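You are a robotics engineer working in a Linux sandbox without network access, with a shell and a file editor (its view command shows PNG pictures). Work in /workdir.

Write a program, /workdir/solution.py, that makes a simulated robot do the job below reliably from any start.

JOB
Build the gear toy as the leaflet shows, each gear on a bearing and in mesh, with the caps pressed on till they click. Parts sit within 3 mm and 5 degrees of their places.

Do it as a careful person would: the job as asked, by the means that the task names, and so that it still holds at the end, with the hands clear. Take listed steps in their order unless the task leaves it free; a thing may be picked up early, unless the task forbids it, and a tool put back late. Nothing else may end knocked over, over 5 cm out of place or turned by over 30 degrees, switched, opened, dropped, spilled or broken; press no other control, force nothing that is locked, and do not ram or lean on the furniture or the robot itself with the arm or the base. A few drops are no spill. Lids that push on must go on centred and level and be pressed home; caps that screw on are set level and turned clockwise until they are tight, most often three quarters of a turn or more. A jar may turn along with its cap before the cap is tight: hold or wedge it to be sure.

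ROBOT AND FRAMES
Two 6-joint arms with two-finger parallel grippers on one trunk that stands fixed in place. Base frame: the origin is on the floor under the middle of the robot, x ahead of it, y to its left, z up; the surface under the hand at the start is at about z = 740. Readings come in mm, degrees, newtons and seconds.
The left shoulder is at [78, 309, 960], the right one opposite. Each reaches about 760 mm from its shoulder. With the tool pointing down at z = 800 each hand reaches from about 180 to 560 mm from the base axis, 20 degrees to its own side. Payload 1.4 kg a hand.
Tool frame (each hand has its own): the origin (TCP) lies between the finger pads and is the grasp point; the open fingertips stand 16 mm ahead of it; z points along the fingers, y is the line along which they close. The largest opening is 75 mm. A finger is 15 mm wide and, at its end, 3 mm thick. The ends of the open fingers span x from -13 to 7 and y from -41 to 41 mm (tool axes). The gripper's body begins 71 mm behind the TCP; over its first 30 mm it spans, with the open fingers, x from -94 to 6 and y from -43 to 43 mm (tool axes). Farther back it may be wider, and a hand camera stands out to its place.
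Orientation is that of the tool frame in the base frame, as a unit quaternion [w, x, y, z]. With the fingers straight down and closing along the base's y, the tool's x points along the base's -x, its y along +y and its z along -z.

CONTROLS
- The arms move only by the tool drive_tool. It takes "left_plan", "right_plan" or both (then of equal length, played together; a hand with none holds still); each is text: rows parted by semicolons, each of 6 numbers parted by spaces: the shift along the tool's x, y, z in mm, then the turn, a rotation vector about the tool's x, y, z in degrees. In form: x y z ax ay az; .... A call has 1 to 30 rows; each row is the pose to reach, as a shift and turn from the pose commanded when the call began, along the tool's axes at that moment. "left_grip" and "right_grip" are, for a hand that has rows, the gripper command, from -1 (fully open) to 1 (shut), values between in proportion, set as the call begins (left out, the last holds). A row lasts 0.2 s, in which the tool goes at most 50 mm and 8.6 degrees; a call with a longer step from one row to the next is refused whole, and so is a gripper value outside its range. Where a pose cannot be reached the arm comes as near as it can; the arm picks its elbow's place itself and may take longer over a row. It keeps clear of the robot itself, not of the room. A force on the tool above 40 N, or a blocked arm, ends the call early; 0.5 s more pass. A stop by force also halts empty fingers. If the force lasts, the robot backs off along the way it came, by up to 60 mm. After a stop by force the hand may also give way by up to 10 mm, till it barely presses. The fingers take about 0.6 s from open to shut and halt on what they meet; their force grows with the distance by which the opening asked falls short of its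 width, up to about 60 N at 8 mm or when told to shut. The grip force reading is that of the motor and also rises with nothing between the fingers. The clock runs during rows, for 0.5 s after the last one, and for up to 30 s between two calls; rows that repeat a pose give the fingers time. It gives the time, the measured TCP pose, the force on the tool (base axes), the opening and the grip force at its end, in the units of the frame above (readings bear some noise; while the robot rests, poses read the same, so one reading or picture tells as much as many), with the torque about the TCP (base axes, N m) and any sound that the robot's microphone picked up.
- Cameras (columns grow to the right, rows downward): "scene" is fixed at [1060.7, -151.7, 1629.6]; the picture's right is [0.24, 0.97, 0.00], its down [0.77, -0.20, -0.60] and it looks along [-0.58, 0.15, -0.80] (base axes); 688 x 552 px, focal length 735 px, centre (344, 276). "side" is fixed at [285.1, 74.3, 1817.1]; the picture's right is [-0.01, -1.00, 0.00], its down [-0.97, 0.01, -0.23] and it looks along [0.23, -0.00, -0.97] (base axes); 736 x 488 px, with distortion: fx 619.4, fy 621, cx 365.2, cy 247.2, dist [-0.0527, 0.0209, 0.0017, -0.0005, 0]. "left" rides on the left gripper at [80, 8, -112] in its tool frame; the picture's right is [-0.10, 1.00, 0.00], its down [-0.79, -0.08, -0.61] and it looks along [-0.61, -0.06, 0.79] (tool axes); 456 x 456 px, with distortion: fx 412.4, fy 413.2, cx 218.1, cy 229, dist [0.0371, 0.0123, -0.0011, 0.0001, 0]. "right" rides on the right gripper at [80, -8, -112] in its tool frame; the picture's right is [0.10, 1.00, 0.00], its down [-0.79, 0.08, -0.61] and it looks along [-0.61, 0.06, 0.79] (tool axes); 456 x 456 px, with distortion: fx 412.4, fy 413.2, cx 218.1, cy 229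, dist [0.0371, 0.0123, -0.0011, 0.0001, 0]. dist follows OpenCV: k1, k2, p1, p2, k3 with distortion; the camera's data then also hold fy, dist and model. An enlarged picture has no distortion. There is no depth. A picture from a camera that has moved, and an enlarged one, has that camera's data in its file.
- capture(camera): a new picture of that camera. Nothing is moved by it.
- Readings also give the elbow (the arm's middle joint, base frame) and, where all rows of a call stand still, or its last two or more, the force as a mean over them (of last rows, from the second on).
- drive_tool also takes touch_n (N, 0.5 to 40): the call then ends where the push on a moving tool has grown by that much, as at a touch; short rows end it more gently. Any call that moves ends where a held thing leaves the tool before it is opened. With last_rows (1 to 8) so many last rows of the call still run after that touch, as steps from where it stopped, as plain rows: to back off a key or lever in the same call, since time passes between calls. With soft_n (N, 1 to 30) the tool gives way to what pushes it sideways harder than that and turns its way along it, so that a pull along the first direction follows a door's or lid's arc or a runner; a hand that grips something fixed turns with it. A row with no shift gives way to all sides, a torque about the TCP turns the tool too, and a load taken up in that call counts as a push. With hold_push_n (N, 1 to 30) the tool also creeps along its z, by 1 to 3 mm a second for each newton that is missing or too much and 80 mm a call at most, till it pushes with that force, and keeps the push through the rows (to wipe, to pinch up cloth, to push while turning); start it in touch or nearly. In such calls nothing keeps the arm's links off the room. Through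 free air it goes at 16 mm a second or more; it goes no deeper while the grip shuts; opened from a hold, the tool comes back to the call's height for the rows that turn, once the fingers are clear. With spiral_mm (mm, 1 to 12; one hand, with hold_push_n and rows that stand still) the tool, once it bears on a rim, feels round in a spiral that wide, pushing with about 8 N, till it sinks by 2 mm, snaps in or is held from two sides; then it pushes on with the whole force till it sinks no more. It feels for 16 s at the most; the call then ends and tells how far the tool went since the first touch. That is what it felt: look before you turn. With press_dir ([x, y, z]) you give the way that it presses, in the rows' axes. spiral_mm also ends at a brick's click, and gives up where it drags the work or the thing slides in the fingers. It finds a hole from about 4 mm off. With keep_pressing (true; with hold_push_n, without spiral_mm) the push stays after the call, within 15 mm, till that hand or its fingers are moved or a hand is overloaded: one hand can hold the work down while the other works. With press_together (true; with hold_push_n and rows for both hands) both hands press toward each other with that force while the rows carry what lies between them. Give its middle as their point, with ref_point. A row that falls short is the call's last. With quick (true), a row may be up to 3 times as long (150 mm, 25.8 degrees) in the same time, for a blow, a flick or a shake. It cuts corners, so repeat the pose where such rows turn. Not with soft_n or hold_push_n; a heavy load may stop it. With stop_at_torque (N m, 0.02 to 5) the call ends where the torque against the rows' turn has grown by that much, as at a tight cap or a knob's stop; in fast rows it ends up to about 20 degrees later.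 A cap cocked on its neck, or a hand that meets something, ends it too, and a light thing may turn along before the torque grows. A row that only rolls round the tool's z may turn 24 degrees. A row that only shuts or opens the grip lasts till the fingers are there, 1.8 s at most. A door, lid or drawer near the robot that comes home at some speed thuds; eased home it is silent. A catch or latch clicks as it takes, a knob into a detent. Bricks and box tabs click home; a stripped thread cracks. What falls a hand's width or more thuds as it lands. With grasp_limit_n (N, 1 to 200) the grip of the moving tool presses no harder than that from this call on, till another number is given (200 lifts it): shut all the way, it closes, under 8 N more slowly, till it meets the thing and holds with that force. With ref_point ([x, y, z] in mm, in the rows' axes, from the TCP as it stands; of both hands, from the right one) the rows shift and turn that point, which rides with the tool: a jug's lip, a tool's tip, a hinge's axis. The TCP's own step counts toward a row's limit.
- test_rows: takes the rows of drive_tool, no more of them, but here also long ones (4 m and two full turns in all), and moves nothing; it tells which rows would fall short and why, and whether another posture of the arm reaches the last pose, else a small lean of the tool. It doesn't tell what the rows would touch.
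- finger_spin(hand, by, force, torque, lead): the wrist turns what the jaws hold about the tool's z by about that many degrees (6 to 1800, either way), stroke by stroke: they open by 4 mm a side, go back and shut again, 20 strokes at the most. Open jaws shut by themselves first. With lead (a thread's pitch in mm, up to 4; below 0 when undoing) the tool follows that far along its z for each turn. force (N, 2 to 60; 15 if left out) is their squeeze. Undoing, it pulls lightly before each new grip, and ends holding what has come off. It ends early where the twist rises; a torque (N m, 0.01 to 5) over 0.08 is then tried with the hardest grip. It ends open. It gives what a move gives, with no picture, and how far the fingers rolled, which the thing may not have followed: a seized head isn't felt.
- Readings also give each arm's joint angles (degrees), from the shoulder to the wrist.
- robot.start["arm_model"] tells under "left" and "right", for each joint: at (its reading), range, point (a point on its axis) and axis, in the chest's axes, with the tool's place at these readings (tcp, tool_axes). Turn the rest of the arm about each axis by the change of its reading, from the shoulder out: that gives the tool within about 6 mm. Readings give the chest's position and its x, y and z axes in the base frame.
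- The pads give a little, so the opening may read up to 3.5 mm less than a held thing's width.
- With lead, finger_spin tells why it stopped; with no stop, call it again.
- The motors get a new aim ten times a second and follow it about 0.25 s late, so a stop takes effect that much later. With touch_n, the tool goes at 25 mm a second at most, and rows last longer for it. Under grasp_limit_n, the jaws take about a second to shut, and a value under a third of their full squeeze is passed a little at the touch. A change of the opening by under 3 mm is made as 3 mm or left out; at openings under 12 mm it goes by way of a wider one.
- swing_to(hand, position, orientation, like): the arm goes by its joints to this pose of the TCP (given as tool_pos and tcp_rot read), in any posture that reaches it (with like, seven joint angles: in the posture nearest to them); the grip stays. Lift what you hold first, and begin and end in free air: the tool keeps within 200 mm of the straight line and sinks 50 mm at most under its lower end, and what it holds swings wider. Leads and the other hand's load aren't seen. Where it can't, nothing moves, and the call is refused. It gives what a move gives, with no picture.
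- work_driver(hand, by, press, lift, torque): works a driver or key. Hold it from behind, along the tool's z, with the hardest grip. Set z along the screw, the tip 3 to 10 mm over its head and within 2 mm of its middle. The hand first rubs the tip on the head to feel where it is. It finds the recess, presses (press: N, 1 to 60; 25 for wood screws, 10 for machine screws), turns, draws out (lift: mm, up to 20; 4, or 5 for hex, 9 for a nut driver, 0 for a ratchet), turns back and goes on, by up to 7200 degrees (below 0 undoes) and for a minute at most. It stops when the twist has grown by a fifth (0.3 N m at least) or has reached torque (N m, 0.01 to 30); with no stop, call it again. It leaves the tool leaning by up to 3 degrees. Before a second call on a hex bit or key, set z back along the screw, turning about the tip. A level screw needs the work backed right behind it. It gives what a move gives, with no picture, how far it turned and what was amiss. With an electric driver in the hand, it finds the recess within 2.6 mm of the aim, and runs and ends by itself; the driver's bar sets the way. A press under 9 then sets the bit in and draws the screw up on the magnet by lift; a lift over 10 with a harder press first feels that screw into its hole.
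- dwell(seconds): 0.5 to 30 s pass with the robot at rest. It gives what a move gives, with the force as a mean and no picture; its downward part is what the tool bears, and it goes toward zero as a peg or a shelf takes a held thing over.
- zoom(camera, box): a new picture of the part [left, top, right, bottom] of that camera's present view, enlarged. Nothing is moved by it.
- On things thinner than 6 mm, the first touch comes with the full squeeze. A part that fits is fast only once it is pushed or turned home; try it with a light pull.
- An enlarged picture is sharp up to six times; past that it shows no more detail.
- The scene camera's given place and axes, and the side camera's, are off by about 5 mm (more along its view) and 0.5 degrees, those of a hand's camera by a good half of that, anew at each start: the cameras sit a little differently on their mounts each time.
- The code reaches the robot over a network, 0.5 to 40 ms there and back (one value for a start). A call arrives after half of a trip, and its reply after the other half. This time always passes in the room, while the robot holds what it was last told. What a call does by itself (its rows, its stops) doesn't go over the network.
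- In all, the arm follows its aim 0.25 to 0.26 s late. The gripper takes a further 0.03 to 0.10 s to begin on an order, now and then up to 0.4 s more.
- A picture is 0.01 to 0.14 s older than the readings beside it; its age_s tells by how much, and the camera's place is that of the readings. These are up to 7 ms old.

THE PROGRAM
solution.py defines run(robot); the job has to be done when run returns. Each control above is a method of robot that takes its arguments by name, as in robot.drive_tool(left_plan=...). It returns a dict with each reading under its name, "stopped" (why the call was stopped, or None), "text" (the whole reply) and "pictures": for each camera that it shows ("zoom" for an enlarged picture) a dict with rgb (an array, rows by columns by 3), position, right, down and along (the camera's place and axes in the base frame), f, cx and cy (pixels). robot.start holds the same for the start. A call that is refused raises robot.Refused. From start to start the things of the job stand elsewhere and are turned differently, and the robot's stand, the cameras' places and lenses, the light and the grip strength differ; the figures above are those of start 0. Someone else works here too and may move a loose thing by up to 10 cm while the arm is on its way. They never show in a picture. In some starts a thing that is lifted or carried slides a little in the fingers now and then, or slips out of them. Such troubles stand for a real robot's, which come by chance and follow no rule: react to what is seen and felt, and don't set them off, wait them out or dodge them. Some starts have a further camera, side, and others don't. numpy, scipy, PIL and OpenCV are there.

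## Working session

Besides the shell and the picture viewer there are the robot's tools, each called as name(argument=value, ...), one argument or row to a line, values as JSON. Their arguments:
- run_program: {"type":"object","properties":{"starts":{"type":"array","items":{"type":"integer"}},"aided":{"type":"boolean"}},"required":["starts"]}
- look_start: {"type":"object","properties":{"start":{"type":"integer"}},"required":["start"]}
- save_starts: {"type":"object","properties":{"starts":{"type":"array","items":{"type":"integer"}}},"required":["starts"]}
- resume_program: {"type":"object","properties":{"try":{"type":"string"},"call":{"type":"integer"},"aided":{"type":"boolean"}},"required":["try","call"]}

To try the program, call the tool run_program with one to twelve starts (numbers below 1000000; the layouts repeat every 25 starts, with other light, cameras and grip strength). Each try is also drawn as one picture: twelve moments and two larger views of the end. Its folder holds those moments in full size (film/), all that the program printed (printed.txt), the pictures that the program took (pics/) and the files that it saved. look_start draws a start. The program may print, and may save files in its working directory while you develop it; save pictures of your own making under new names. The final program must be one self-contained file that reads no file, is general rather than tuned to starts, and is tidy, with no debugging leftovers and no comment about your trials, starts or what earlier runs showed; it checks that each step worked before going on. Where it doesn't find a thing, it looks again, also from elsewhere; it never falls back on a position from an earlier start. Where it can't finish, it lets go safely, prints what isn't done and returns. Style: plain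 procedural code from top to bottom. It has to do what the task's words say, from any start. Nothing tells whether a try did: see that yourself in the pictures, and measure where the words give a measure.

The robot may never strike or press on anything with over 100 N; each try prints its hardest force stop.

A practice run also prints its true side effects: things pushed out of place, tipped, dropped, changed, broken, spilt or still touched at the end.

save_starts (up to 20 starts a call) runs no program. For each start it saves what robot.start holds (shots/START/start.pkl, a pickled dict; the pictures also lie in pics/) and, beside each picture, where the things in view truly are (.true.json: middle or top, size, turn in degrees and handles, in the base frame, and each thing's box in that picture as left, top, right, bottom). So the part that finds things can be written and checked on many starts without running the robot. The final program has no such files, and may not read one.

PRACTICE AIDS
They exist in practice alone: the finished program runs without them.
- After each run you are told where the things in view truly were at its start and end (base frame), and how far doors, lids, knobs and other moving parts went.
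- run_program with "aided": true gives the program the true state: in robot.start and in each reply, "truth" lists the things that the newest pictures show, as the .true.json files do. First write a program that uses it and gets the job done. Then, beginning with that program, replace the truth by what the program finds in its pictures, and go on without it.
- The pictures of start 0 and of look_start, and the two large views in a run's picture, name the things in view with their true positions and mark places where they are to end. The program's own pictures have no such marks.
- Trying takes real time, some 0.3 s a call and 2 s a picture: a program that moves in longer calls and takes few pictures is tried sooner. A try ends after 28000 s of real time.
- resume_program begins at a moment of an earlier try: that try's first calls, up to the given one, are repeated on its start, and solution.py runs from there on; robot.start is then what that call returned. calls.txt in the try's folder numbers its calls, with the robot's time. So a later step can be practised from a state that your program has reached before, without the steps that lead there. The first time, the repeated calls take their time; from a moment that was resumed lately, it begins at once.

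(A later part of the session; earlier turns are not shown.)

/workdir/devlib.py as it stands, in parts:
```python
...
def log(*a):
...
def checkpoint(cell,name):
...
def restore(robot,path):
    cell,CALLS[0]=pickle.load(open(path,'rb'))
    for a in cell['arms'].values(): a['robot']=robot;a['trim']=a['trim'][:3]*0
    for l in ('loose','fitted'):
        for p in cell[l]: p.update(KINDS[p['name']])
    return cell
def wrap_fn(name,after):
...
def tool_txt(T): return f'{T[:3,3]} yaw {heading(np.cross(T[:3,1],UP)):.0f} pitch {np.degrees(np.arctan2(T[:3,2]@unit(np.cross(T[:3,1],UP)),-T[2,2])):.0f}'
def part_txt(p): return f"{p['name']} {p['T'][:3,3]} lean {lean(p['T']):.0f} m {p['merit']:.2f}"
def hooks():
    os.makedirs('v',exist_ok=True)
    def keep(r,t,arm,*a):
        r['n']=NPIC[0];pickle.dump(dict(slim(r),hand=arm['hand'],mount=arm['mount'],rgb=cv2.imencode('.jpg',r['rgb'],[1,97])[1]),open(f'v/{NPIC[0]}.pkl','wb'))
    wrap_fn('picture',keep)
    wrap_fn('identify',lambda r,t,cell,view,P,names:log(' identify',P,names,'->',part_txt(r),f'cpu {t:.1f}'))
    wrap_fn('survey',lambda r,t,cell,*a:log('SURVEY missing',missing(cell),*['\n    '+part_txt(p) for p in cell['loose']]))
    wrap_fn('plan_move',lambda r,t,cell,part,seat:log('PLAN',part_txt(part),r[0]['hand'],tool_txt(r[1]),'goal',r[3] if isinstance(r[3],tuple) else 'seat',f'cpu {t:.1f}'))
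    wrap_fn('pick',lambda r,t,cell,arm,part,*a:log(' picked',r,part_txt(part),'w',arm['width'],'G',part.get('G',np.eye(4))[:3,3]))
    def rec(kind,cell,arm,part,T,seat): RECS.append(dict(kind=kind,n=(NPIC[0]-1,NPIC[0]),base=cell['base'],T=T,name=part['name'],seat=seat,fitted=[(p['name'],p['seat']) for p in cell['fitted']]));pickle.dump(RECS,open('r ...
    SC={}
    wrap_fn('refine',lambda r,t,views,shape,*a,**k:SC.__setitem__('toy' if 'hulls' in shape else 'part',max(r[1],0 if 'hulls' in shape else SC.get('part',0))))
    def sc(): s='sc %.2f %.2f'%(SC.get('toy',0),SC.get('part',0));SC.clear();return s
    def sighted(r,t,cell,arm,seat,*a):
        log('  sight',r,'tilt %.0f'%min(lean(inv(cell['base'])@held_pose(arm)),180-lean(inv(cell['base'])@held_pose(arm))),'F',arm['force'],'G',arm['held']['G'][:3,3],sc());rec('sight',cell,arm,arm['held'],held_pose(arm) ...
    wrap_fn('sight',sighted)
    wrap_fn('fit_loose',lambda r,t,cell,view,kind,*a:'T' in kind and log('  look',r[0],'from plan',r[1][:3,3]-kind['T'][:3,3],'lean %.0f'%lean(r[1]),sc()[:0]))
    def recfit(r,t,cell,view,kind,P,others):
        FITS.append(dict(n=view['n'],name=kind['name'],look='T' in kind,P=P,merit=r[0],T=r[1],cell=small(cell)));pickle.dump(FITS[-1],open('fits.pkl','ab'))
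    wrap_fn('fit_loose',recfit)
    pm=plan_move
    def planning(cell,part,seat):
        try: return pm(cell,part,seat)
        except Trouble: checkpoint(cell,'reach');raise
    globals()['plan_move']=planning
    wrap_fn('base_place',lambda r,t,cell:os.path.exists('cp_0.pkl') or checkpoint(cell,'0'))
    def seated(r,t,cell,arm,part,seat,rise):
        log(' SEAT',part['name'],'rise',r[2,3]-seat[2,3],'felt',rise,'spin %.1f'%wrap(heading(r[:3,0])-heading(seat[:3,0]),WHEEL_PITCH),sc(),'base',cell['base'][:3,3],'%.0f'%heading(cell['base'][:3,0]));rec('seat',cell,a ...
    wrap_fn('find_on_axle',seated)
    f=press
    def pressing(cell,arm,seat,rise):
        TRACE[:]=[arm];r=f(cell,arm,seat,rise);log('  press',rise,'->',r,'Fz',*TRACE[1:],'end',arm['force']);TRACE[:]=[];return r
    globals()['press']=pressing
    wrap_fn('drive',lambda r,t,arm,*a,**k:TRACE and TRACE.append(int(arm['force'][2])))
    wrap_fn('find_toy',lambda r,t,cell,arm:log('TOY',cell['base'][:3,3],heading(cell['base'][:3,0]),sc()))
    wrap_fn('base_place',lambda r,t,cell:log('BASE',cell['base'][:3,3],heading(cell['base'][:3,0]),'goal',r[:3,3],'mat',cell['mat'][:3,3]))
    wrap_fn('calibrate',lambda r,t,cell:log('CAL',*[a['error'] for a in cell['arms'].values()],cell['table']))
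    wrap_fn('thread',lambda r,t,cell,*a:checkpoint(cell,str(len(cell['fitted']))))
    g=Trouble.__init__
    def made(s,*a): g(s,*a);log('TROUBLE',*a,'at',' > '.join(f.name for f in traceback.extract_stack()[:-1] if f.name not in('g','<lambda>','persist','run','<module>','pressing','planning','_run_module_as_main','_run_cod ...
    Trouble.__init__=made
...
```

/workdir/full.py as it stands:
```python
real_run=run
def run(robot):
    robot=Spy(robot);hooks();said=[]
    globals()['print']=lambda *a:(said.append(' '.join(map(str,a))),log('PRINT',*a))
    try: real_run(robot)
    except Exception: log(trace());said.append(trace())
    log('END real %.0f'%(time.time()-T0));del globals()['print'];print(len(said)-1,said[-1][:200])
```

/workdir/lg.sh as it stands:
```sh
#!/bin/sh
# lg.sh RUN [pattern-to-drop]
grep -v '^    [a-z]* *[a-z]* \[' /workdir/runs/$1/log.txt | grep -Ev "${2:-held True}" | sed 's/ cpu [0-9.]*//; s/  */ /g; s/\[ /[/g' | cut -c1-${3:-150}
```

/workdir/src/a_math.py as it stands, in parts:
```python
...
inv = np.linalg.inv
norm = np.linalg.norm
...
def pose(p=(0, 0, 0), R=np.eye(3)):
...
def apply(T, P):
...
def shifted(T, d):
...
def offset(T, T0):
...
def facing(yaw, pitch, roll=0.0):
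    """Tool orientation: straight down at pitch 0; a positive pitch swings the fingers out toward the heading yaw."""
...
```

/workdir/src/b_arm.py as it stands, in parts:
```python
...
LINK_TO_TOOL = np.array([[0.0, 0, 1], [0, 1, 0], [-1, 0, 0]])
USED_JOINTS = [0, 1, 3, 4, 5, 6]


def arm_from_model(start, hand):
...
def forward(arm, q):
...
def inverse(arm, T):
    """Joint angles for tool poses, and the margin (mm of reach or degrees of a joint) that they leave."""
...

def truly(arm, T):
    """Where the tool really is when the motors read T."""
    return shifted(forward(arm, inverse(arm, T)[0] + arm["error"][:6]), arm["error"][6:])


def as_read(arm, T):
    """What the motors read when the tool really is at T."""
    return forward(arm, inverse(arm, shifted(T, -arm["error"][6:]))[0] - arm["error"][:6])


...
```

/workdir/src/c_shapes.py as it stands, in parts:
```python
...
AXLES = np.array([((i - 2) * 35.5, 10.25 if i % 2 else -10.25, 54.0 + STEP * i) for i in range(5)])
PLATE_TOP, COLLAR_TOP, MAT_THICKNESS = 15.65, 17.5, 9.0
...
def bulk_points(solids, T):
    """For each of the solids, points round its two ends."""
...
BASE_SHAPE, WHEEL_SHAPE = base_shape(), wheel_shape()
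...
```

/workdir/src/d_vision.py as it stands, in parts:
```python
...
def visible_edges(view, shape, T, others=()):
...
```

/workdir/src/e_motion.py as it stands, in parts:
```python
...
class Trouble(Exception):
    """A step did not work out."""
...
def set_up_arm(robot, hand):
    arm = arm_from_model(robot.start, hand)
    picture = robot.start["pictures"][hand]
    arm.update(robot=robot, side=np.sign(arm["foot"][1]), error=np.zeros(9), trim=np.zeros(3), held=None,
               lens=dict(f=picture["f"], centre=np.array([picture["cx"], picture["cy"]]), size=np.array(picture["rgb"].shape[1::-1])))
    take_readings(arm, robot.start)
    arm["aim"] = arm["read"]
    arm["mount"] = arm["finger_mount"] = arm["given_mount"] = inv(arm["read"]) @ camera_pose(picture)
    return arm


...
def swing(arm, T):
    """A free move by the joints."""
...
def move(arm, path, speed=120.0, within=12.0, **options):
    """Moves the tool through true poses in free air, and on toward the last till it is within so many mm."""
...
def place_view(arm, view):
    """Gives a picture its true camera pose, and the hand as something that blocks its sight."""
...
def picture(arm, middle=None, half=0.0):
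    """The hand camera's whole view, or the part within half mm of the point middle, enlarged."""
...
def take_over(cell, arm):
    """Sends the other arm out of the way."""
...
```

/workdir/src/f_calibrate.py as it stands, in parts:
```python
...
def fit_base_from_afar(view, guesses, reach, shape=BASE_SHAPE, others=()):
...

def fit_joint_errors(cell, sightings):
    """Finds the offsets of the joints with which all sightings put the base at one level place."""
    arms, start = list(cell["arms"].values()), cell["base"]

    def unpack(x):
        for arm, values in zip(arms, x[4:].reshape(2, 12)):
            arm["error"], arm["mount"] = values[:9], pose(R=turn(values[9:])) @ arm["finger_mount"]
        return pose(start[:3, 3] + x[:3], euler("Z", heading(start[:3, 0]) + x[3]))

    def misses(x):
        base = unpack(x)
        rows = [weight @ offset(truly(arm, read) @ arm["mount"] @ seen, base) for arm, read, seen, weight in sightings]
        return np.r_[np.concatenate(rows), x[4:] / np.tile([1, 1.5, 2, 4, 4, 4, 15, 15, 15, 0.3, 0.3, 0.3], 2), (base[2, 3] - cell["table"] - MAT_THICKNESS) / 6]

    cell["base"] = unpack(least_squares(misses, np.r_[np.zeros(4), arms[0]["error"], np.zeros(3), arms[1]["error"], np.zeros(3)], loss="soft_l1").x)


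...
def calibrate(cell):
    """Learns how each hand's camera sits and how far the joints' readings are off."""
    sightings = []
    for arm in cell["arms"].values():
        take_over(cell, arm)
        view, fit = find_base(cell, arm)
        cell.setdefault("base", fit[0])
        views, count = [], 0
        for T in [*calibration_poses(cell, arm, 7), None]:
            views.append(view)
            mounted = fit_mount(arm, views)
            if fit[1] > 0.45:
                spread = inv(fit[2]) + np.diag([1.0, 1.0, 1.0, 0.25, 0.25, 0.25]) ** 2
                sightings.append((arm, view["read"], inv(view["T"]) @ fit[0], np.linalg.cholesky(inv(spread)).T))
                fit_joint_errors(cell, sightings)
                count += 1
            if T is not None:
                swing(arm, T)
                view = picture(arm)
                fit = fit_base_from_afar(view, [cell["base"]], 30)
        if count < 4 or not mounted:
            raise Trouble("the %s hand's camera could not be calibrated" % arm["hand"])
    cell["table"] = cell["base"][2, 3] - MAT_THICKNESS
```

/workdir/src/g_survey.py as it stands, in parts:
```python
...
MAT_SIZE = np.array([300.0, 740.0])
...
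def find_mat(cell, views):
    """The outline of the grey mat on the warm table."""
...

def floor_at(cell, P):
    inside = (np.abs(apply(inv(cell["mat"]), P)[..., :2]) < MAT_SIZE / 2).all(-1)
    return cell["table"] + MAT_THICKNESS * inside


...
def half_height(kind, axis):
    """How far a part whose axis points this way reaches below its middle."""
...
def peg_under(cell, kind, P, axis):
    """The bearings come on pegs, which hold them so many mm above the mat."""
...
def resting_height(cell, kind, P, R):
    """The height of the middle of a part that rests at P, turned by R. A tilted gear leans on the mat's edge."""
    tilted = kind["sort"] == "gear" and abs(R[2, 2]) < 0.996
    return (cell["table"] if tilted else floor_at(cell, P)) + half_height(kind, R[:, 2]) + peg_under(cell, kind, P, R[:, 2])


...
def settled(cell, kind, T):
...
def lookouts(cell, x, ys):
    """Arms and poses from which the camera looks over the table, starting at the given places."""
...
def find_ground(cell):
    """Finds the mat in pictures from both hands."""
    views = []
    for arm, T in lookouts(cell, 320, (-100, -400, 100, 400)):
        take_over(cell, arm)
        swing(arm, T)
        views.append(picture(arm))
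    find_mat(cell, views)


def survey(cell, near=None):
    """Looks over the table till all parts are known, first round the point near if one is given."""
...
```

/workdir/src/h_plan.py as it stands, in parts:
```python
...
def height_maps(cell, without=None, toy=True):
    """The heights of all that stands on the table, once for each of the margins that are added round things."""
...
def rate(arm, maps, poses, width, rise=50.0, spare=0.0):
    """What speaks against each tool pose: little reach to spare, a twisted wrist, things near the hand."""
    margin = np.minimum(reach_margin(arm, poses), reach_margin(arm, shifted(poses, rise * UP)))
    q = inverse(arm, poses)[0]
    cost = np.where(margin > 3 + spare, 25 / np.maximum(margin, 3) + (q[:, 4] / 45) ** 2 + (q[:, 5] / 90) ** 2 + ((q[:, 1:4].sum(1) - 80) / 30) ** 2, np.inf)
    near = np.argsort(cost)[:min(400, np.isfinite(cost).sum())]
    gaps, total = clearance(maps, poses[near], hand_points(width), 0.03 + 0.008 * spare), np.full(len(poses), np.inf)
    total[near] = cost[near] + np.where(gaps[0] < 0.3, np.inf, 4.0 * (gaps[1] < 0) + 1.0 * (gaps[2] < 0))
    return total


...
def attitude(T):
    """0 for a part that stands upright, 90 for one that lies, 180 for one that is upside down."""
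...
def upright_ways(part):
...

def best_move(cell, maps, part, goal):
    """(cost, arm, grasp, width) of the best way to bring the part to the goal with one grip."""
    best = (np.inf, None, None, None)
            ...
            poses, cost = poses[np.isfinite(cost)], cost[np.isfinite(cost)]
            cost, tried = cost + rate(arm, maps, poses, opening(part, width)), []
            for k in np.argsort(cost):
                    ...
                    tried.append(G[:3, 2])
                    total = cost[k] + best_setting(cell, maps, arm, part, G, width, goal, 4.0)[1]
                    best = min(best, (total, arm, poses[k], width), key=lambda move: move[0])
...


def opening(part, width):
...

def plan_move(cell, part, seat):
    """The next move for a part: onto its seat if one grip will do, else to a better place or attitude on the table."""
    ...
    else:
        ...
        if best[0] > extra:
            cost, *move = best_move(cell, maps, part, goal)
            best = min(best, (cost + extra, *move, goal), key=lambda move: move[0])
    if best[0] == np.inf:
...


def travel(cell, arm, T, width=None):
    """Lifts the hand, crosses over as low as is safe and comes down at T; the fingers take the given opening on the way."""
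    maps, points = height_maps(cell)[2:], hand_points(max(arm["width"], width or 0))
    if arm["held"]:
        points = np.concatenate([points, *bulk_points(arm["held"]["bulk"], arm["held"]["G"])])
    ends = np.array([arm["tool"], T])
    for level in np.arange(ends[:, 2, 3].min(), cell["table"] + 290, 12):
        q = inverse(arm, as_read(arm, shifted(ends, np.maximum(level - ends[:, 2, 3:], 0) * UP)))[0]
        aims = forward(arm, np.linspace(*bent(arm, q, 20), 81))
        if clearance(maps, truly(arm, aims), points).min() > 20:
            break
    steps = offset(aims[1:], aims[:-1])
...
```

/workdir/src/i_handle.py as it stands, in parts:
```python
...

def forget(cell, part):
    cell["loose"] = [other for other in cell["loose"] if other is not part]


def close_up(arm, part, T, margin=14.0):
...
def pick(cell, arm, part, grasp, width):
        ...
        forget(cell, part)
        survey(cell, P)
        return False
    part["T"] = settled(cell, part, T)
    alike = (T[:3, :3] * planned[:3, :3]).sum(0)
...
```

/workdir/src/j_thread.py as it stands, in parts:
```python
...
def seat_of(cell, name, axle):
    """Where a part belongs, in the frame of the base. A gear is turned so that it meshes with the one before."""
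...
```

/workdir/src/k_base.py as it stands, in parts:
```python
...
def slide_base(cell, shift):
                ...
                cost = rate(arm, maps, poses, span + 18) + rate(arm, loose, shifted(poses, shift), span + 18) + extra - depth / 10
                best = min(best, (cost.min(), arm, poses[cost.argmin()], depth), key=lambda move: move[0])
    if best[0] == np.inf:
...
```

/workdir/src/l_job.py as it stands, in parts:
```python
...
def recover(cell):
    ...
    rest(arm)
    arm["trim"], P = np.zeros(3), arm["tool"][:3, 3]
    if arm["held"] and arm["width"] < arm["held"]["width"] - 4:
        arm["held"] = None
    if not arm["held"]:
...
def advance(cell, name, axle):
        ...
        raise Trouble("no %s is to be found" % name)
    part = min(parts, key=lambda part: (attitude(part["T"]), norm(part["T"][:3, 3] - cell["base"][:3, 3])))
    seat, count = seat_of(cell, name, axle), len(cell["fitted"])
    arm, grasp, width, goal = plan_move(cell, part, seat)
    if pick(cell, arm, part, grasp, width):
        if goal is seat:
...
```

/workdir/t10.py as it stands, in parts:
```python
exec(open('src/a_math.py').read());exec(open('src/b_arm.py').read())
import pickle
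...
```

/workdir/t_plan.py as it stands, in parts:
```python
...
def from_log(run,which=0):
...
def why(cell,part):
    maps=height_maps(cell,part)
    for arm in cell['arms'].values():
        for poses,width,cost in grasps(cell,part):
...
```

```bash
cd /workdir && python3 - <<'E'
import re
def sub(f,a,b,n=1):
    p='src/'+f;s=open(p).read();assert s.count(a)>=1,(f,a);open(p,'w').write(s.replace(a,b,n))
# sag
sub('b_arm.py','USED_JOINTS = [0, 1, 3, 4, 5, 6]\n','USED_JOINTS = [0, 1, 3, 4, 5, 6]\nSAG = np.array([(0, 0.4, 0, 0, 0, 0), (0, 0.22, 0.3, 0, 0, 0), (0, 0, 0, 1.0, 0, 0)])\n')
sub('b_arm.py','''def truly(arm, T):
    """Where the tool really is when the motors read T."""
    return shifted(forward(arm, inverse(arm, T)[0] + arm["error"][:6]), arm["error"][6:])
''','''def joint_errors(arm, q):
    """How far the joints are off their readings q: each has an offset and gives under the links' weight."""
    return arm["error"][:6] + (np.cos(np.radians(np.cumsum(q[..., 1:4], -1))) - (0.5, 0.9, 0)) @ SAG


def truly(arm, T):
    """Where the tool really is when the motors read T."""
    q = inverse(arm, T)[0]
    return shifted(forward(arm, q + joint_errors(arm, q)), arm["error"][6:])
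''')
sub('b_arm.py','''    return forward(arm, inverse(arm, shifted(T, -arm["error"][6:]))[0] - arm["error"][:6])''','''    q = inverse(arm, shifted(T, -arm["error"][6:]))[0]
    return forward(arm, q - joint_errors(arm, q - joint_errors(arm, q)))''')
# sightings
sub('f_calibrate.py','''def fit_joint_errors(cell, sightings):
    """Finds the offsets of the joints with which all sightings put the base at one level place."""
    arms, start = list(cell["arms"].values()), cell["base"]
''','''def learn_from(cell, arm, view, fit):
    """Adds a sighting of the base and finds the offsets of the joints with which all sightings put it at one level place."""
    if fit[1] < 0.45 or len(visible_edges(view, BASE_SHAPE, fit[0])) < 120:
        return
    spread = inv(fit[2]) + np.diag([1.0, 1.0, 1.0, 0.25, 0.25, 0.25]) ** 2
    arm["sightings"].append((view["read"], inv(view["T"]) @ fit[0], np.linalg.cholesky(inv(spread)).T))
    arms, start = list(cell["arms"].values()), cell["base"]
''')
sub('f_calibrate.py','for arm, read, seen, weight in sightings]','for arm in arms for read, seen, weight in arm["sightings"]]')
sub('f_calibrate.py','''    sightings = []
    for arm in''','''    for arm in''')
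sub('f_calibrate.py','views, count = [], 0','views = []')
sub('f_calibrate.py','''            if fit[1] > 0.45:
                spread = inv(fit[2]) + np.diag([1.0, 1.0, 1.0, 0.25, 0.25, 0.25]) ** 2
                sightings.append((arm, view["read"], inv(view["T"]) @ fit[0], np.linalg.cholesky(inv(spread)).T))
                fit_joint_errors(cell, sightings)
                count += 1
''','''            learn_from(cell, arm, view, fit)
''')
sub('f_calibrate.py','if count < 4 or not mounted','if len(arm["sightings"]) < 4 or not mounted')
sub('f_calibrate.py','''    cell["table"] = cell["base"][2, 3] - MAT_THICKNESS
''','')
sub('e_motion.py','trim=np.zeros(3), held=None,','trim=np.zeros(3), held=None, sightings=[], mishaps=[],')
sub('g_survey.py','''    """Finds the mat in pictures from both hands."""
    views = []
    for arm, T in lookouts(cell, 320, (-100, -400, 100, 400)):
        take_over(cell, arm)
        swing(arm, T)
        views.append(picture(arm))
    find_mat(cell, views)
''','''    """Finds the table's height and the mat in pictures from both hands."""
    views = []
    for arm, T in lookouts(cell, 320, (40, 200, 400, -40, -200, -400)):
        take_over(cell, arm)
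        swing(arm, T)
        view = picture(arm)
        learn_from(cell, arm, view, fit_base_from_afar(view, [cell["base"]], 30))
        views.append((arm, view))
    cell["table"] = cell["base"][2, 3] - MAT_THICKNESS
    find_mat(cell, [place_view(arm, view) for arm, view in views])
''')
# floor at the mat's edge
sub('g_survey.py','''def floor_at(cell, P):
    inside = (np.abs(apply(inv(cell["mat"]), P)[..., :2]) < MAT_SIZE / 2).all(-1)
    return cell["table"] + MAT_THICKNESS * inside
''','''def floor_at(cell, P, slack=0.0):
    inside = (np.abs(apply(inv(cell["mat"]), P)[..., :2]) < MAT_SIZE / 2 + slack).all(-1)
    return cell["table"] + MAT_THICKNESS * inside
''')
sub('g_survey.py','''    """The height of the middle of a part that rests at P, turned by R. A tilted gear leans on the mat's edge."""
    tilted = kind["sort"] == "gear" and abs(R[2, 2]) < 0.996
    return (cell["table"] if tilted else floor_at(cell, P)) + half_height(kind, R[:, 2]) + peg_under(cell, kind, P, R[:, 2])
''','''    """The height of the middle of a part that rests near P, turned by R.

    At the mat's edge the height of P helps to tell on which side it is; a tilted gear leans on that edge."""
    above = half_height(kind, R[:, 2]) + peg_under(cell, kind, P, R[:, 2])
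    if kind["sort"] == "gear" and abs(R[2, 2]) < 0.996:
        return cell["table"] + above
    return floor_at(cell, P, 2 * np.clip(P[2] - above - cell["table"], 0, MAT_THICKNESS) - 1) + above
''')
# mishaps make a pose dearer
sub('h_plan.py','''    near = np.argsort(cost)[:min(400''','''    for T in arm["mishaps"]:
        cost += 4 * (norm(offset(poses, T) * (0.4, 0.4, 0, 1, 1, 1), axis=1) < 15)
    near = np.argsort(cost)[:min(400''')
sub('h_plan.py','a twisted wrist, things near the hand."""','a twisted wrist, an earlier mishap, things near the hand."""')
sub('h_plan.py','''    if arm["held"]:
        points = np.concatenate([points, *bulk_points(arm["held"]["bulk"], arm["held"]["G"])])
    ends = np.array([arm["tool"], T])
''','''    ends = np.array([arm["tool"], T])
    if arm["held"]:
        points = np.concatenate([points, *bulk_points(arm["held"]["bulk"], arm["held"]["G"])])
    elif norm((ends[1] - ends[0])[:2, 3]) > 60:
        maps = np.maximum(maps, cell["base"][2, 3] + AXLES[-1, 2] - 8)
''')
sub('h_plan.py','''"""Lifts the hand, crosses over as low as is safe and comes down at T; the fingers take the given opening on the way."""''','''"""Lifts the hand, crosses over and comes down at T; the fingers take the given opening on the way.

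    A part is carried as low as is safe. An empty hand stays above the toy's height, wherever that may have got to."""''')
# pick
sub('i_handle.py','''        forget(cell, part)
        survey(cell, P)
        return False
    part["T"]''','''        forget(cell, part)
        raise Trouble("the %s is not where it was" % part["name"])
    part["T"]''')
sub('i_handle.py','''        survey(cell, P)
        return False
    move(arm, shifted(arm["tool"], 25''','''        raise Trouble("the fingers missed the %s" % part["name"])
    move(arm, shifted(arm["tool"], 25''')
sub('l_job.py','''    arm["trim"], P = np.zeros(3), arm["tool"][:3, 3]
''','''    arm["trim"], P = np.zeros(3), arm["tool"][:3, 3]
    arm["mishaps"] = arm["mishaps"][-3:] + [arm["tool"]]
''')
E
cat t_plan.py; ./lg.sh 028_start0 | grep -n -E 'TROUBLE|PLAN' | head -12; ./lg.sh 028_start9 | grep -E 'TROUBLE|TOY|BASE|STOP' | head -24
```

```text
import re,sys
from solution import *
def from_log(run,which=0):
    txt=open(f'runs/{run}/log.txt').read();cell=restore(None,'runs/028_start0/cp_1.pkl')
    m=re.search(r'CAL \[(.*?)\] \[(.*?)\] (\S+)',txt)
    for a,e in zip(cell['arms'].values(),(m[1],m[2])): a['error']=np.array(e.split(),float)
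    cell['table']=float(m[3]);cell['mat']=pose(np.array(re.search(r'mat \[(.*?)\]',txt)[1].split(),float))
    t=re.findall(r'TOY \[(.*?)\] (\S+)',txt)[-1];cell['base']=pose(np.array(t[0].split(),float),euler('Z',float(t[1])))
    blk=txt.split('SURVEY')[1:][which];cell['fitted']=[];cell['loose']=[]
    for n,p,l,me in re.findall(r'\n    ([a-z ]*) \[(.*?)\] lean (\d+) m (\S+)',blk): cell['loose'].append(dict(KINDS[n],T=pose(np.array(p.split(),float),euler('Y',float(l))),merit=float(me)))
    cell['pegs']=[p['T'][:3,3] for p in cell['loose'] if p['sort']=='bearing']
    return cell
def why(cell,part):
    maps=height_maps(cell,part)
    for arm in cell['arms'].values():
        for poses,width,cost in grasps(cell,part):
            m=np.minimum(reach_margin(arm,poses),reach_margin(arm,shifted(poses,50*UP)));ok=(m>3)&np.isfinite(cost)
            if not ok.any(): print(arm['hand'],'no reach',m.max());continue
            g=clearance(maps,poses[ok],hand_points(opening(part,width)))[0];k=g.argmax();print(arm['hand'],ok.sum(),'clear',(g>.3).sum(),'best gap %.1f'%g[k],tool_txt(poses[ok][k]),'free spots',len(free_spots(cell,maps,arm,part)))
if __name__=='__main__':
    for run,name in (('028_start9','orange spacer'),('028_start0','yellow spacer')):
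        cell=from_log(run,-1);part=[p for p in cell['loose'] if p['name']==name][0];print(part_txt(part));why(cell,part)
31:[118 110s p52] PLAN orange spacer [638.6 43.7 754. ] lean 0 m 0.99 left [632.7 46.1 767.2] yaw -23 pitch 40 goal (0, 180)
35:[134 134s p55] PLAN orange spacer [319.3 -2.4 745.1] lean 1 m 0.91 right [317.8 -4.4 758.7] yaw 53 pitch 15 goal seat
38:[138 143s p56] PLAN orange spacer [323.8 5.8 745. ] lean 1 m 0.91 right [322.3 3.8 758.7] yaw 53 pitch 15 goal seat
47:[167 164s p66] PLAN yellow spacer [677.5 -9.1 759.5] lean 1 m 0.98 right [670.8 -12.9 769.1] yaw 30 pitch 50 goal (0, 180)
53:[175 172s p70] TROUBLE the yellow spacer is out of reach at _run_module_as_main > _run_code > advance > plan_move
57:[180 176s p71] TROUBLE the yellow spacer is out of reach at _run_module_as_main > _run_code > advance > plan_move
61:[185 180s p72] TROUBLE the yellow spacer is out of reach at _run_module_as_main > _run_code > advance > plan_move
65:[190 184s p73] TROUBLE the yellow spacer is out of reach at _run_module_as_main > _run_code > advance > plan_move
69:[195 187s p74] TROUBLE the yellow spacer is out of reach at _run_module_as_main > _run_code > advance > plan_move
73:[200 191s p75] TROUBLE the yellow spacer is out of reach at _run_module_as_main > _run_code > advance > plan_move
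77:[205 194s p76] TROUBLE the yellow spacer is out of reach at _run_module_as_main > _run_code > advance > plan_move
81:[210 198s p77] TROUBLE the yellow spacer is out of reach at _run_module_as_main > _run_code > advance > plan_move
[107 93s p51] BASE [537.4 44.7 749.1] -90.25 goal [450. 40. 749.1] mat [534. 44. 749.1]
[115 110s p52] STOPPED stopped in row 3 (left hand): the held thing left the tool; the commanded pose is now the measured one
[120 116s p53] TOY [470.6 40.2 749.1] -55.83 sc 0.12 0.98
[120 116s p53] BASE [470.6 40.2 749.1] -55.83 goal [510. 30. 749.1] mat [534. 44. 749.1]
[127 126s p54] STOPPED stopped in row 2 (left hand): the force on the tool passed its limit at 42 N (the readings are from after the stop); the comman
[132 131s p55] TOY [474.1 43.4 749.1] -58.16 sc 0.16 0.00
[132 131s p55] BASE [474.1 43.4 749.1] -58.16 goal [500. 20. 749.1] mat [534. 44. 749.1]
[141 143s p56] STOPPED stopped in row 3 (left hand): the force on the tool passed its limit at 42 N (the readings are from after the stop); the comman
[146 148s p57] TOY [474.4 42.6 749.1] -57.64 sc 0.16 0.00
[146 148s p57] TROUBLE the orange spacer is out of reach at _run_module_as_main > _run_code > advance > plan_move
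[152 152s p58] TOY [475.8 44.3 749.1] -57.46 sc 0.65 0.00
[152 152s p58] TROUBLE the orange spacer is out of reach at _run_module_as_main > _run_code > advance > plan_move
[158 157s p59] TOY [475.6 45.2 749.1] -57.45 sc 0.65 0.00
[158 157s p59] TROUBLE the orange spacer is out of reach at _run_module_as_main > _run_code > advance > plan_move
[164 161s p60] TOY [475.7 44.6 749.1] -57.52 sc 0.64 0.00
[164 161s p60] TROUBLE the orange spacer is out of reach at _run_module_as_main > _run_code > advance > plan_move
[170 166s p61] TOY [475.3 44.7 749.1] -57.44 sc 0.15 0.00
[170 166s p61] TROUBLE the orange spacer is out of reach at _run_module_as_main > _run_code > advance > plan_move
[176 170s p62] TOY [474.8 44. 749.1] -57.63 sc 0.14 0.00
[176 170s p62] TROUBLE the orange spacer is out of reach at _run_module_as_main > _run_code > advance > plan_move
[181 174s p63] TOY [474.7 43.9 749.1] -57.56 sc 0.66 0.00
[181 174s p63] TROUBLE the orange spacer is out of reach at _run_module_as_main > _run_code > advance > plan_move
[186 178s p64] TOY [475.1 43.3 749.1] -57.67 sc 0.65 0.00
[186 178s p64] TROUBLE the orange spacer is out of reach at _run_module_as_main > _run_code > advance > plan_move
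```

```bash
cd /workdir && python3 - <<'E'
def sub(f,a,b,n=1):
    p='src/'+f;s=open(p).read();assert s.count(a)>=1,(f,a);open(p,'w').write(s.replace(a,b,n))
sub('h_plan.py','def best_move(cell, maps, part, goal):','def best_move(cell, maps, part, goal, spare):')
sub('h_plan.py','rate(arm, maps, poses, opening(part, width)), []','rate(arm, maps, poses, opening(part, width), spare=spare), []')
sub('h_plan.py','width, goal, 4.0)[1]','width, goal, spare + 4)[1]')
s=open('src/h_plan.py').read()
a=s.index('def plan_move');b=s.index('def travel')
s=s[:a]+'''def plan_move(cell, part, seat, spare=0.0):
    """(part, arm, grasp, width, goal) of the next move for a part, or None if it is out of reach.

    It goes onto the seat if one grip will do, else to a better place or attitude on the table."""
    maps, now = height_maps(cell, part), attitude(part["T"])
    if now in upright_ways(part):
        goals = [(seat, 0), (upright_ways(part), 4 + 12 * part.get("moves", 0))]
    elif now == 90:
        goals = [(seat, 0), (upright_ways(part), 2), ((90,), 30)]
    else:
        goals = [((90,), 0), ((180,), 30)]
    best = (np.inf,)
    for goal, extra in goals:
        if goal is not None and best[0] > extra:
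            cost, *move = best_move(cell, maps, part, goal, spare)
            best = min(best, (cost + extra, part, *move, goal), key=lambda move: move[0])
    return best[1:] or None


def choose_move(cell, parts, seat):
    """A move with one of the parts or, if all are hemmed in, with a neighbour that stands in the hand's way."""
    for spare in (0.0, -2.0):
        for part in parts:
            move = plan_move(cell, part, seat, spare)
            if move:
                return move
        P = parts[0]["T"][:3, 3]
        near = sorted((other for other in cell["loose"] if 0 < norm(other["T"][:3, 3] - P) < 190), key=lambda other: norm(other["T"][:3, 3] - P))
        for count, other in enumerate(near, 1):
            cleared = dict(cell, loose=[part for part in cell["loose"] if not any(part is gone for gone in near[:count])])
            move = plan_move(cleared, parts[0], seat, spare) and plan_move(cell, other, None, spare)
            if move:
                return move
    return None


'''+s[b:]
open('src/h_plan.py','w').write(s)
sub('l_job.py','''    part = min(parts, key=lambda part: (attitude(part["T"]), norm(part["T"][:3, 3] - cell["base"][:3, 3])))
    seat, count = seat_of(cell, name, axle), len(cell["fitted"])
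    arm, grasp, width, goal = plan_move(cell, part, seat)
''','''    parts.sort(key=lambda part: (attitude(part["T"]), norm(part["T"][:3, 3] - cell["base"][:3, 3])))
    seat, count = seat_of(cell, name, axle), len(cell["fitted"])
    move = choose_move(cell, parts, seat)
    if not move:
        forget(cell, parts[0])
        survey(cell, parts[0]["T"][:3, 3])
        raise Trouble("the %s is out of reach" % name)
    part, arm, grasp, width, goal = move
''')
s=open('devlib.py').read()
s=s.replace("""wrap_fn('plan_move',lambda r,t,cell,part,seat:log('PLAN',part_txt(part),r[0]['hand'],tool_txt(r[1]),'goal',r[3] if isinstance(r[3],tuple) else 'seat',f'cpu {t:.1f}'))""",
"""wrap_fn('choose_move',lambda r,t,cell,parts,seat:log('PLAN',part_txt(r[0]),r[1]['hand'],tool_txt(r[2]),'goal',r[4] if isinstance(r[4],tuple) else 'seat',f'cpu {t:.1f}') if r else checkpoint(cell,'reach'))""")
a=s.index("    pm=plan_move");b=s.index("    wrap_fn('base_place'")
s=s[:a]+s[b:]
s=s.replace("wrap_fn('calibrate',","wrap_fn('find_ground',")
s=s.replace("a['robot']=robot;","a['robot']=robot;a.setdefault('mishaps',[]);")
s=s.replace("'_run_module_as_main','_run_code'","'_run_module_as_main','_run_code','made'")
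s=s.replace("    wrap_fn('find_toy',","    wrap_fn('slide_base',lambda r,t,cell,shift:log('SLID',shift))\n    wrap_fn('find_toy',")
open('devlib.py','w').write(s)
E
sed -i 's/    move = choose_move(cell, parts, seat)/    plan = choose_move(cell, parts, seat)/; s/^    if not move:/    if not plan:/; s/part, arm, grasp, width, goal = move$/part, arm, grasp, width, goal = plan/' src/l_job.py
python3 - <<'E'
import re
s=open('/workdir/src/h_plan.py').read()
a=s.index('def best_move');b=s.index('def travel')
t=s[a:b]
t=t.replace('key=lambda move: move[0]','key=lambda plan: plan[0]').replace('cost, *move =','cost, *plan =').replace('*move, goal','*plan, goal').replace('move = plan_move','plan = plan_move').replace('if move:','if plan:').replace('return move\n','return plan\n')
open('/workdir/src/h_plan.py','w').write(s[:a]+t+s[b:])
E
sed -i 's/key=lambda move: move\[0\]/key=lambda plan: plan[0]/' src/k_base.py
./build.sh devlib.py full.py && cat > t25.py <<'E'
from t_plan import *
for run,name in (('028_start9','orange spacer'),('028_start0','yellow spacer')):
    cell=from_log(run,-1);part=[p for p in cell['loose'] if p['name']==name][0];print(part_txt(part))
    t=time.time();r=choose_move(cell,[part],seat_of(cell,name,1));print(r and (part_txt(r[0]),tool_txt(r[2])),time.time()-t)
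    part['T']=settled(cell,part,shifted(part['T'],(-3,0,4.5)));print(part_txt(part))
    t=time.time();r=choose_move(cell,[part],seat_of(cell,name,1));print(r and (part_txt(r[0]),tool_txt(r[2])),time.time()-t)
arm=cell['arms']['left'];T=pose((400,100,800),facing(10,20));print(offset(truly(arm,as_read(arm,T)),T)*100)
E
python3 t25.py
```

```text
orange spacer [ 686.4 -170.4  745.7] lean 0 m 0.53
None 0.6358978748321533
orange spacer [ 683.4 -170.4  754.6] lean 0 m 0.53
('orange spacer [ 683.4 -170.4  754.6] lean 0 m 0.53', '[ 676.6 -172.2  767.4] yaw 15 pitch 45') 0.1630547046661377
yellow spacer [682.2 -10.1 750.5] lean 0 m 0.98
None 0.19829750061035156
yellow spacer [679.2 -10.1 759.4] lean 0 m 0.98
('yellow spacer [679.2 -10.1 759.4] lean 0 m 0.98', '[672.1 -13.  769.1] yaw 23 pitch 50') 0.09002447128295898
[-0.3  0.2 -0.   0.   0.1  0. ]
```

run_program(
  starts=[9,1],
)

```text
start 9: the program ran to its end; ended at 1075 s after 1021 calls; force stops 0; side effects: none; picture: runs/033_start9/film.png
truly, at the start (base frame, mm): gear toy base middle [540.0, 50.0, 798.0], turned -90.0 degrees; skate bearing middle [550.0, -110.0, 760.0], turned -90.0 degrees; double gear middle [640.0, 134.0, 762.0], turned -100.0 degrees; axle spacer middle [685.0, -163.0, 754.0], turned 49.0 degrees; skate bearing middle [538.0, -155.0, 760.0], turned -90.0 degrees; double gear middle [367.0, 241.0, 758.0], turned -113.0 degrees; axle spacer middle [620.0, 37.0, 760.0], turned 126.0 degrees; skate bearing middle [550.0, -200.0, 760.0], turned -90.0 degrees; double gear middle [540.0, 290.0, 762.0], turned -16.0 degrees; axle spacer middle [637.0, -245.0, 765.0], turned 9.0 degrees; skate bearing middle [538.0, -245.0, 760.0], turned -90.0 degrees; double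 gear middle [595.0, 407.0, 762.0], turned -31.0 degrees; axle spacer middle [488.0, -94.0, 771.0], turned 176.0 degrees; skate bearing middle [550.0, -290.0, 760.0], turned -90.0 degrees; crank gear middle [435.0, 437.0, 765.0], turned -117.0 degrees; axle cap middle [353.0, -83.0, 747.0], turned 45.0 degrees
truly, at the end (base frame, mm): gear toy base middle [488.0, 50.0, 798.0], turned -74.0 degrees; skate bearing middle [459.0, 116.0, 770.0], turned -66.0 degrees; double gear middle [459.0, 116.0, 781.0], turned -107.0 degrees; axle spacer middle [488.0, 87.0, 772.0], turned 139.0 degrees; skate bearing middle [488.0, 87.0, 781.0], turned -44.0 degrees; double gear middle [488.0, 87.0, 792.0], turned -123.0 degrees; axle spacer middle [478.0, 47.0, 778.0], turned 150.0 degrees; skate bearing middle [478.0, 48.0, 792.0], turned -98.0 degrees; double gear middle [478.0, 48.0, 803.0], turned -54.0 degrees; axle spacer middle [507.0, 19.0, 783.0], turned 76.0 degrees; skate bearing middle [508.0, 19.0, 803.0], turned -54.0 degrees; double gear middle [508.0, 19.0, 814.0], turned -64.0 degrees; axle spacer middle [498.0, -21.0, 789.0], turned -176.0 degrees; skate bearing middle [498.0, -21.0, 814.0], turned -60.0 degrees; crank gear middle [498.0, -21.0, 831.0], turned 148.0 degrees; axle cap middle [498.0, -21.0, 846.0], turned 152.0 degrees
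0 The gear toy is built.

start 1: the program ran to its end; ended at 1045 s after 976 calls; force stops 0; side effects: none; picture: runs/033_start1/film.png
truly, at the start (base frame, mm): gear toy base middle [542.0, 99.0, 798.0], turned -90.0 degrees; skate bearing middle [552.0, -61.0, 760.0], turned -90.0 degrees; double gear middle [650.0, 240.0, 762.0], turned 13.0 degrees; axle spacer middle [662.0, 97.0, 754.0], turned -70.0 degrees; skate bearing middle [540.0, -106.0, 760.0], turned -90.0 degrees; double gear middle [489.0, 283.0, 762.0], turned 120.0 degrees; axle spacer middle [629.0, -30.0, 760.0], turned -124.0 degrees; skate bearing middle [553.0, -151.0, 760.0], turned -90.0 degrees; double gear middle [529.0, 456.0, 762.0], turned -91.0 degrees; axle spacer middle [642.0, -289.0, 748.0], turned -9.0 degrees; skate bearing middle [541.0, -196.0, 760.0], turned -90.0 degrees; double gear middle [670.0, 441.0, 762.0], turned -116.0 degrees; axle spacer middle [498.0, -139.0, 771.0], turned 126.0 degrees; skate bearing middle [553.0, -241.0, 760.0], turned -90.0 degrees; crank gear middle [397.0, 408.0, 768.0], turned -156.0 degrees; axle cap middle [349.0, -49.0, 749.0], turned 50.0 degrees
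truly, at the end (base frame, mm): gear toy base middle [485.0, 72.0, 798.0], turned -83.0 degrees; skate bearing middle [467.0, 141.0, 770.0], turned 8.0 degrees; double gear middle [467.0, 142.0, 781.0], turned -1.0 degrees; axle spacer middle [491.0, 108.0, 772.0], turned -84.0 degrees; skate bearing middle [491.0, 109.0, 781.0], turned -22.0 degrees; double gear middle [492.0, 109.0, 792.0], turned 128.0 degrees; axle spacer middle [475.0, 71.0, 778.0], turned -63.0 degrees; skate bearing middle [475.0, 71.0, 792.0], turned -104.0 degrees; double gear middle [475.0, 71.0, 803.0], turned -165.0 degrees; axle spacer middle [500.0, 38.0, 783.0], turned 75.0 degrees; skate bearing middle [500.0, 38.0, 803.0], turned -101.0 degrees; double gear middle [500.0, 38.0, 814.0], turned 154.0 degrees; axle spacer middle [483.0, 1.0, 789.0], turned 142.0 degrees; skate bearing middle [483.0, 0.0, 814.0], turned -53.0 degrees; crank gear middle [484.0, 0.0, 831.0], turned 151.0 degrees; axle cap middle [483.0, 0.0, 846.0], turned 85.0 degrees
4 The gear toy is built.
```

```bash
cd /workdir && for r in 033_start9 033_start1; do echo == $r; ./lg.sh $r | grep -E 'TROUBLE|TOY|BASE|SLID|STOP|END|CAL' | cut -c1-170| head -30; done; ./lg.sh 033_start9 | grep -E 'SEAT' | cut -c1-130
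```

```text
== 033_start9
[72 100s p22] CAL [0.3 -0.2 0.2 -1.9 -2.3 -2.1 -12.6 0. 0.5] [0.2 0.2 -1.1 4.7 -1.3 -1.7 12.6 -0. -6.6] 740.9
[108 123s p51] BASE [536.4 44.6 749.9] -90.22 goal [460. 30. 749.9] mat [536. 42. 749.9]
[116 139s p52] STOPPED stopped in row 10 (left hand): the held thing left the tool; the commanded pose is now the measured one
[124 147s p53] TOY [505.9 41.3 749.9] -78.7 sc 0.64 0.98
[124 147s p53] SLID [-76.4 -14.6 0. ]
[124 147s p53] BASE [505.9 41.3 749.9] -78.7 goal [480. 40. 749.9] mat [536. 42. 749.9]
[139 165s p55] TOY [484.1 43.8 749.9] -74.42 sc 0.15 0.00
[139 165s p55] SLID [-25.9 -1.3 0. ]
[139 165s p55] BASE [484.1 43.8 749.9] -74.42 goal [480. 40. 749.9] mat [536. 42. 749.9]
[1021 1075s p319] END real 2048
== 033_start1
[72 96s p22] CAL [-0.2 0.8 -0.5 2.3 2.1 -0.8 6.6 -1.4 -0.8] [-0.1 -0. -0.4 0.4 2.6 -1.9 -6.6 1.4 -1.4] 740.35
[118 129s p57] BASE [537.9 105.3 749.4] -89.53 goal [470. 70. 749.4] mat [538. 106. 749.4]
[134 152s p59] TOY [480.2 77.7 749.4] -82.92 sc 0.65 0.99
[134 152s p59] SLID [-67.9 -35.3 0. ]
[134 152s p59] BASE [480.2 77.7 749.4] -82.92 goal [470. 60. 749.4] mat [538. 106. 749.4]
[134 152s p59] BASE [480.2 77.7 749.4] -82.92 goal [470. 60. 749.4] mat [538. 106. 749.4]
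[137 162s p60] TROUBLE the orange spacer is not where it was at advance > pick
[143 174s p61] TOY [480. 77.7 749.4] -83.02 sc 0.13 0.00
[232 282s p87] TROUBLE the green spacer is not where it was at advance > pick
[238 293s p88] TOY [479.9 78.7 749.4] -82.8 sc 0.69 0.00
[492 573s p161] TROUBLE the bearing is not where it was at advance > pick
[498 580s p162] TOY [480.2 79.1 749.4] -82.82 sc 0.22 0.00
[920 976s p303] TROUBLE the cap is not where it was at advance > pick
[925 984s p304] TOY [479.9 80.3 749.4] -82.57 sc 0.21 0.00
[976 1045s p317] END real 1977
[206 238s p75] SEAT orange spacer rise 0.18 felt -0.28 spin 0.0 sc 0.66 0.91 base [484.8 43. 748.3] -74
[255 282s p93] SEAT yellow spacer rise 0.06 felt 0.39 spin 0.0 sc 0.73 0.86 base [485.4 42.6 748.7] -74
[318 366s p107] SEAT green spacer rise -0.08 felt 0.31 spin -0.0 sc 0.72 0.87 base [484.8 42.7 748.4] -74
[364 408s p121] SEAT blue spacer rise 0.26 felt -0.46 spin -0.0 sc 0.80 0.90 base [482.4 45.1 749.2] -74
[404 442s p133] SEAT bearing rise 0.14 felt -2.81 spin -0.0 sc 0.85 0.89 base [482.2 46.3 750.1] -74
[458 502s p146] SEAT bearing rise 0.25 felt -1.39 spin 0.0 sc 0.79 0.85 base [484.2 41.6 748.5] -74
[502 544s p158] SEAT bearing rise -1.33 felt -3.81 spin 0.0 sc 0.62 0.89 base [482.6 46.7 749.3] -74
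[570 597s p182] SEAT bearing rise 0.11 felt -2.51 spin -0.0 sc 0.82 0.83 base [482.8 46.8 748.7] -74
[609 632s p194] SEAT bearing rise -0.02 felt -4.3 spin -0.0 sc 0.80 0.86 base [483.9 45.1 749. ] -74
[643 673s p206] SEAT red gear rise -0.37 felt 0.13 spin 0.4 sc 0.78 0.49 base [487.2 43.5 748.5] -74
[676 702s p218] SEAT orange gear rise 0.09 felt 1.44 spin -0.0 sc 0.79 0.61 base [485. 42.5 748.2] -74
[707 729s p228] SEAT yellow gear rise -0.7 felt 1.65 spin -0.0 sc 0.80 0.58 base [484.6 41.3 748.9] -74
[738 760s p238] SEAT green gear rise -0.09 felt 0.28 spin 0.1 sc 0.74 0.59 base [485.6 44.7 748.8] -74
[771 791s p250] SEAT blue gear rise -0.62 felt 0.91 spin 0.1 sc 0.70 0.69 base [484.7 42.6 749. ] -74
[799 822s p260] SEAT cap rise 0.26 felt 0.06 spin -0.0 sc 0.72 0.91 base [487.6 44. 748.6] -74
[849 877s p273] SEAT cap rise -0.01 felt -0.87 spin -0.0 sc 0.82 0.87 base [486.1 43.1 748.2] -74
[887 914s p285] SEAT cap rise 0.06 felt -0.03 spin -0.0 sc 0.80 0.92 base [483.9 45.7 749.5] -74
[942 976s p300] SEAT cap rise 0.23 felt -0.64 spin 0.0 sc 0.82 0.89 base [484.2 42.5 748.2] -74
[1018 1068s p319] SEAT cap rise 0.03 felt -1.31 spin -0.1 sc 0.81 0.82 base [484.2 42.8 749.3] -75
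```

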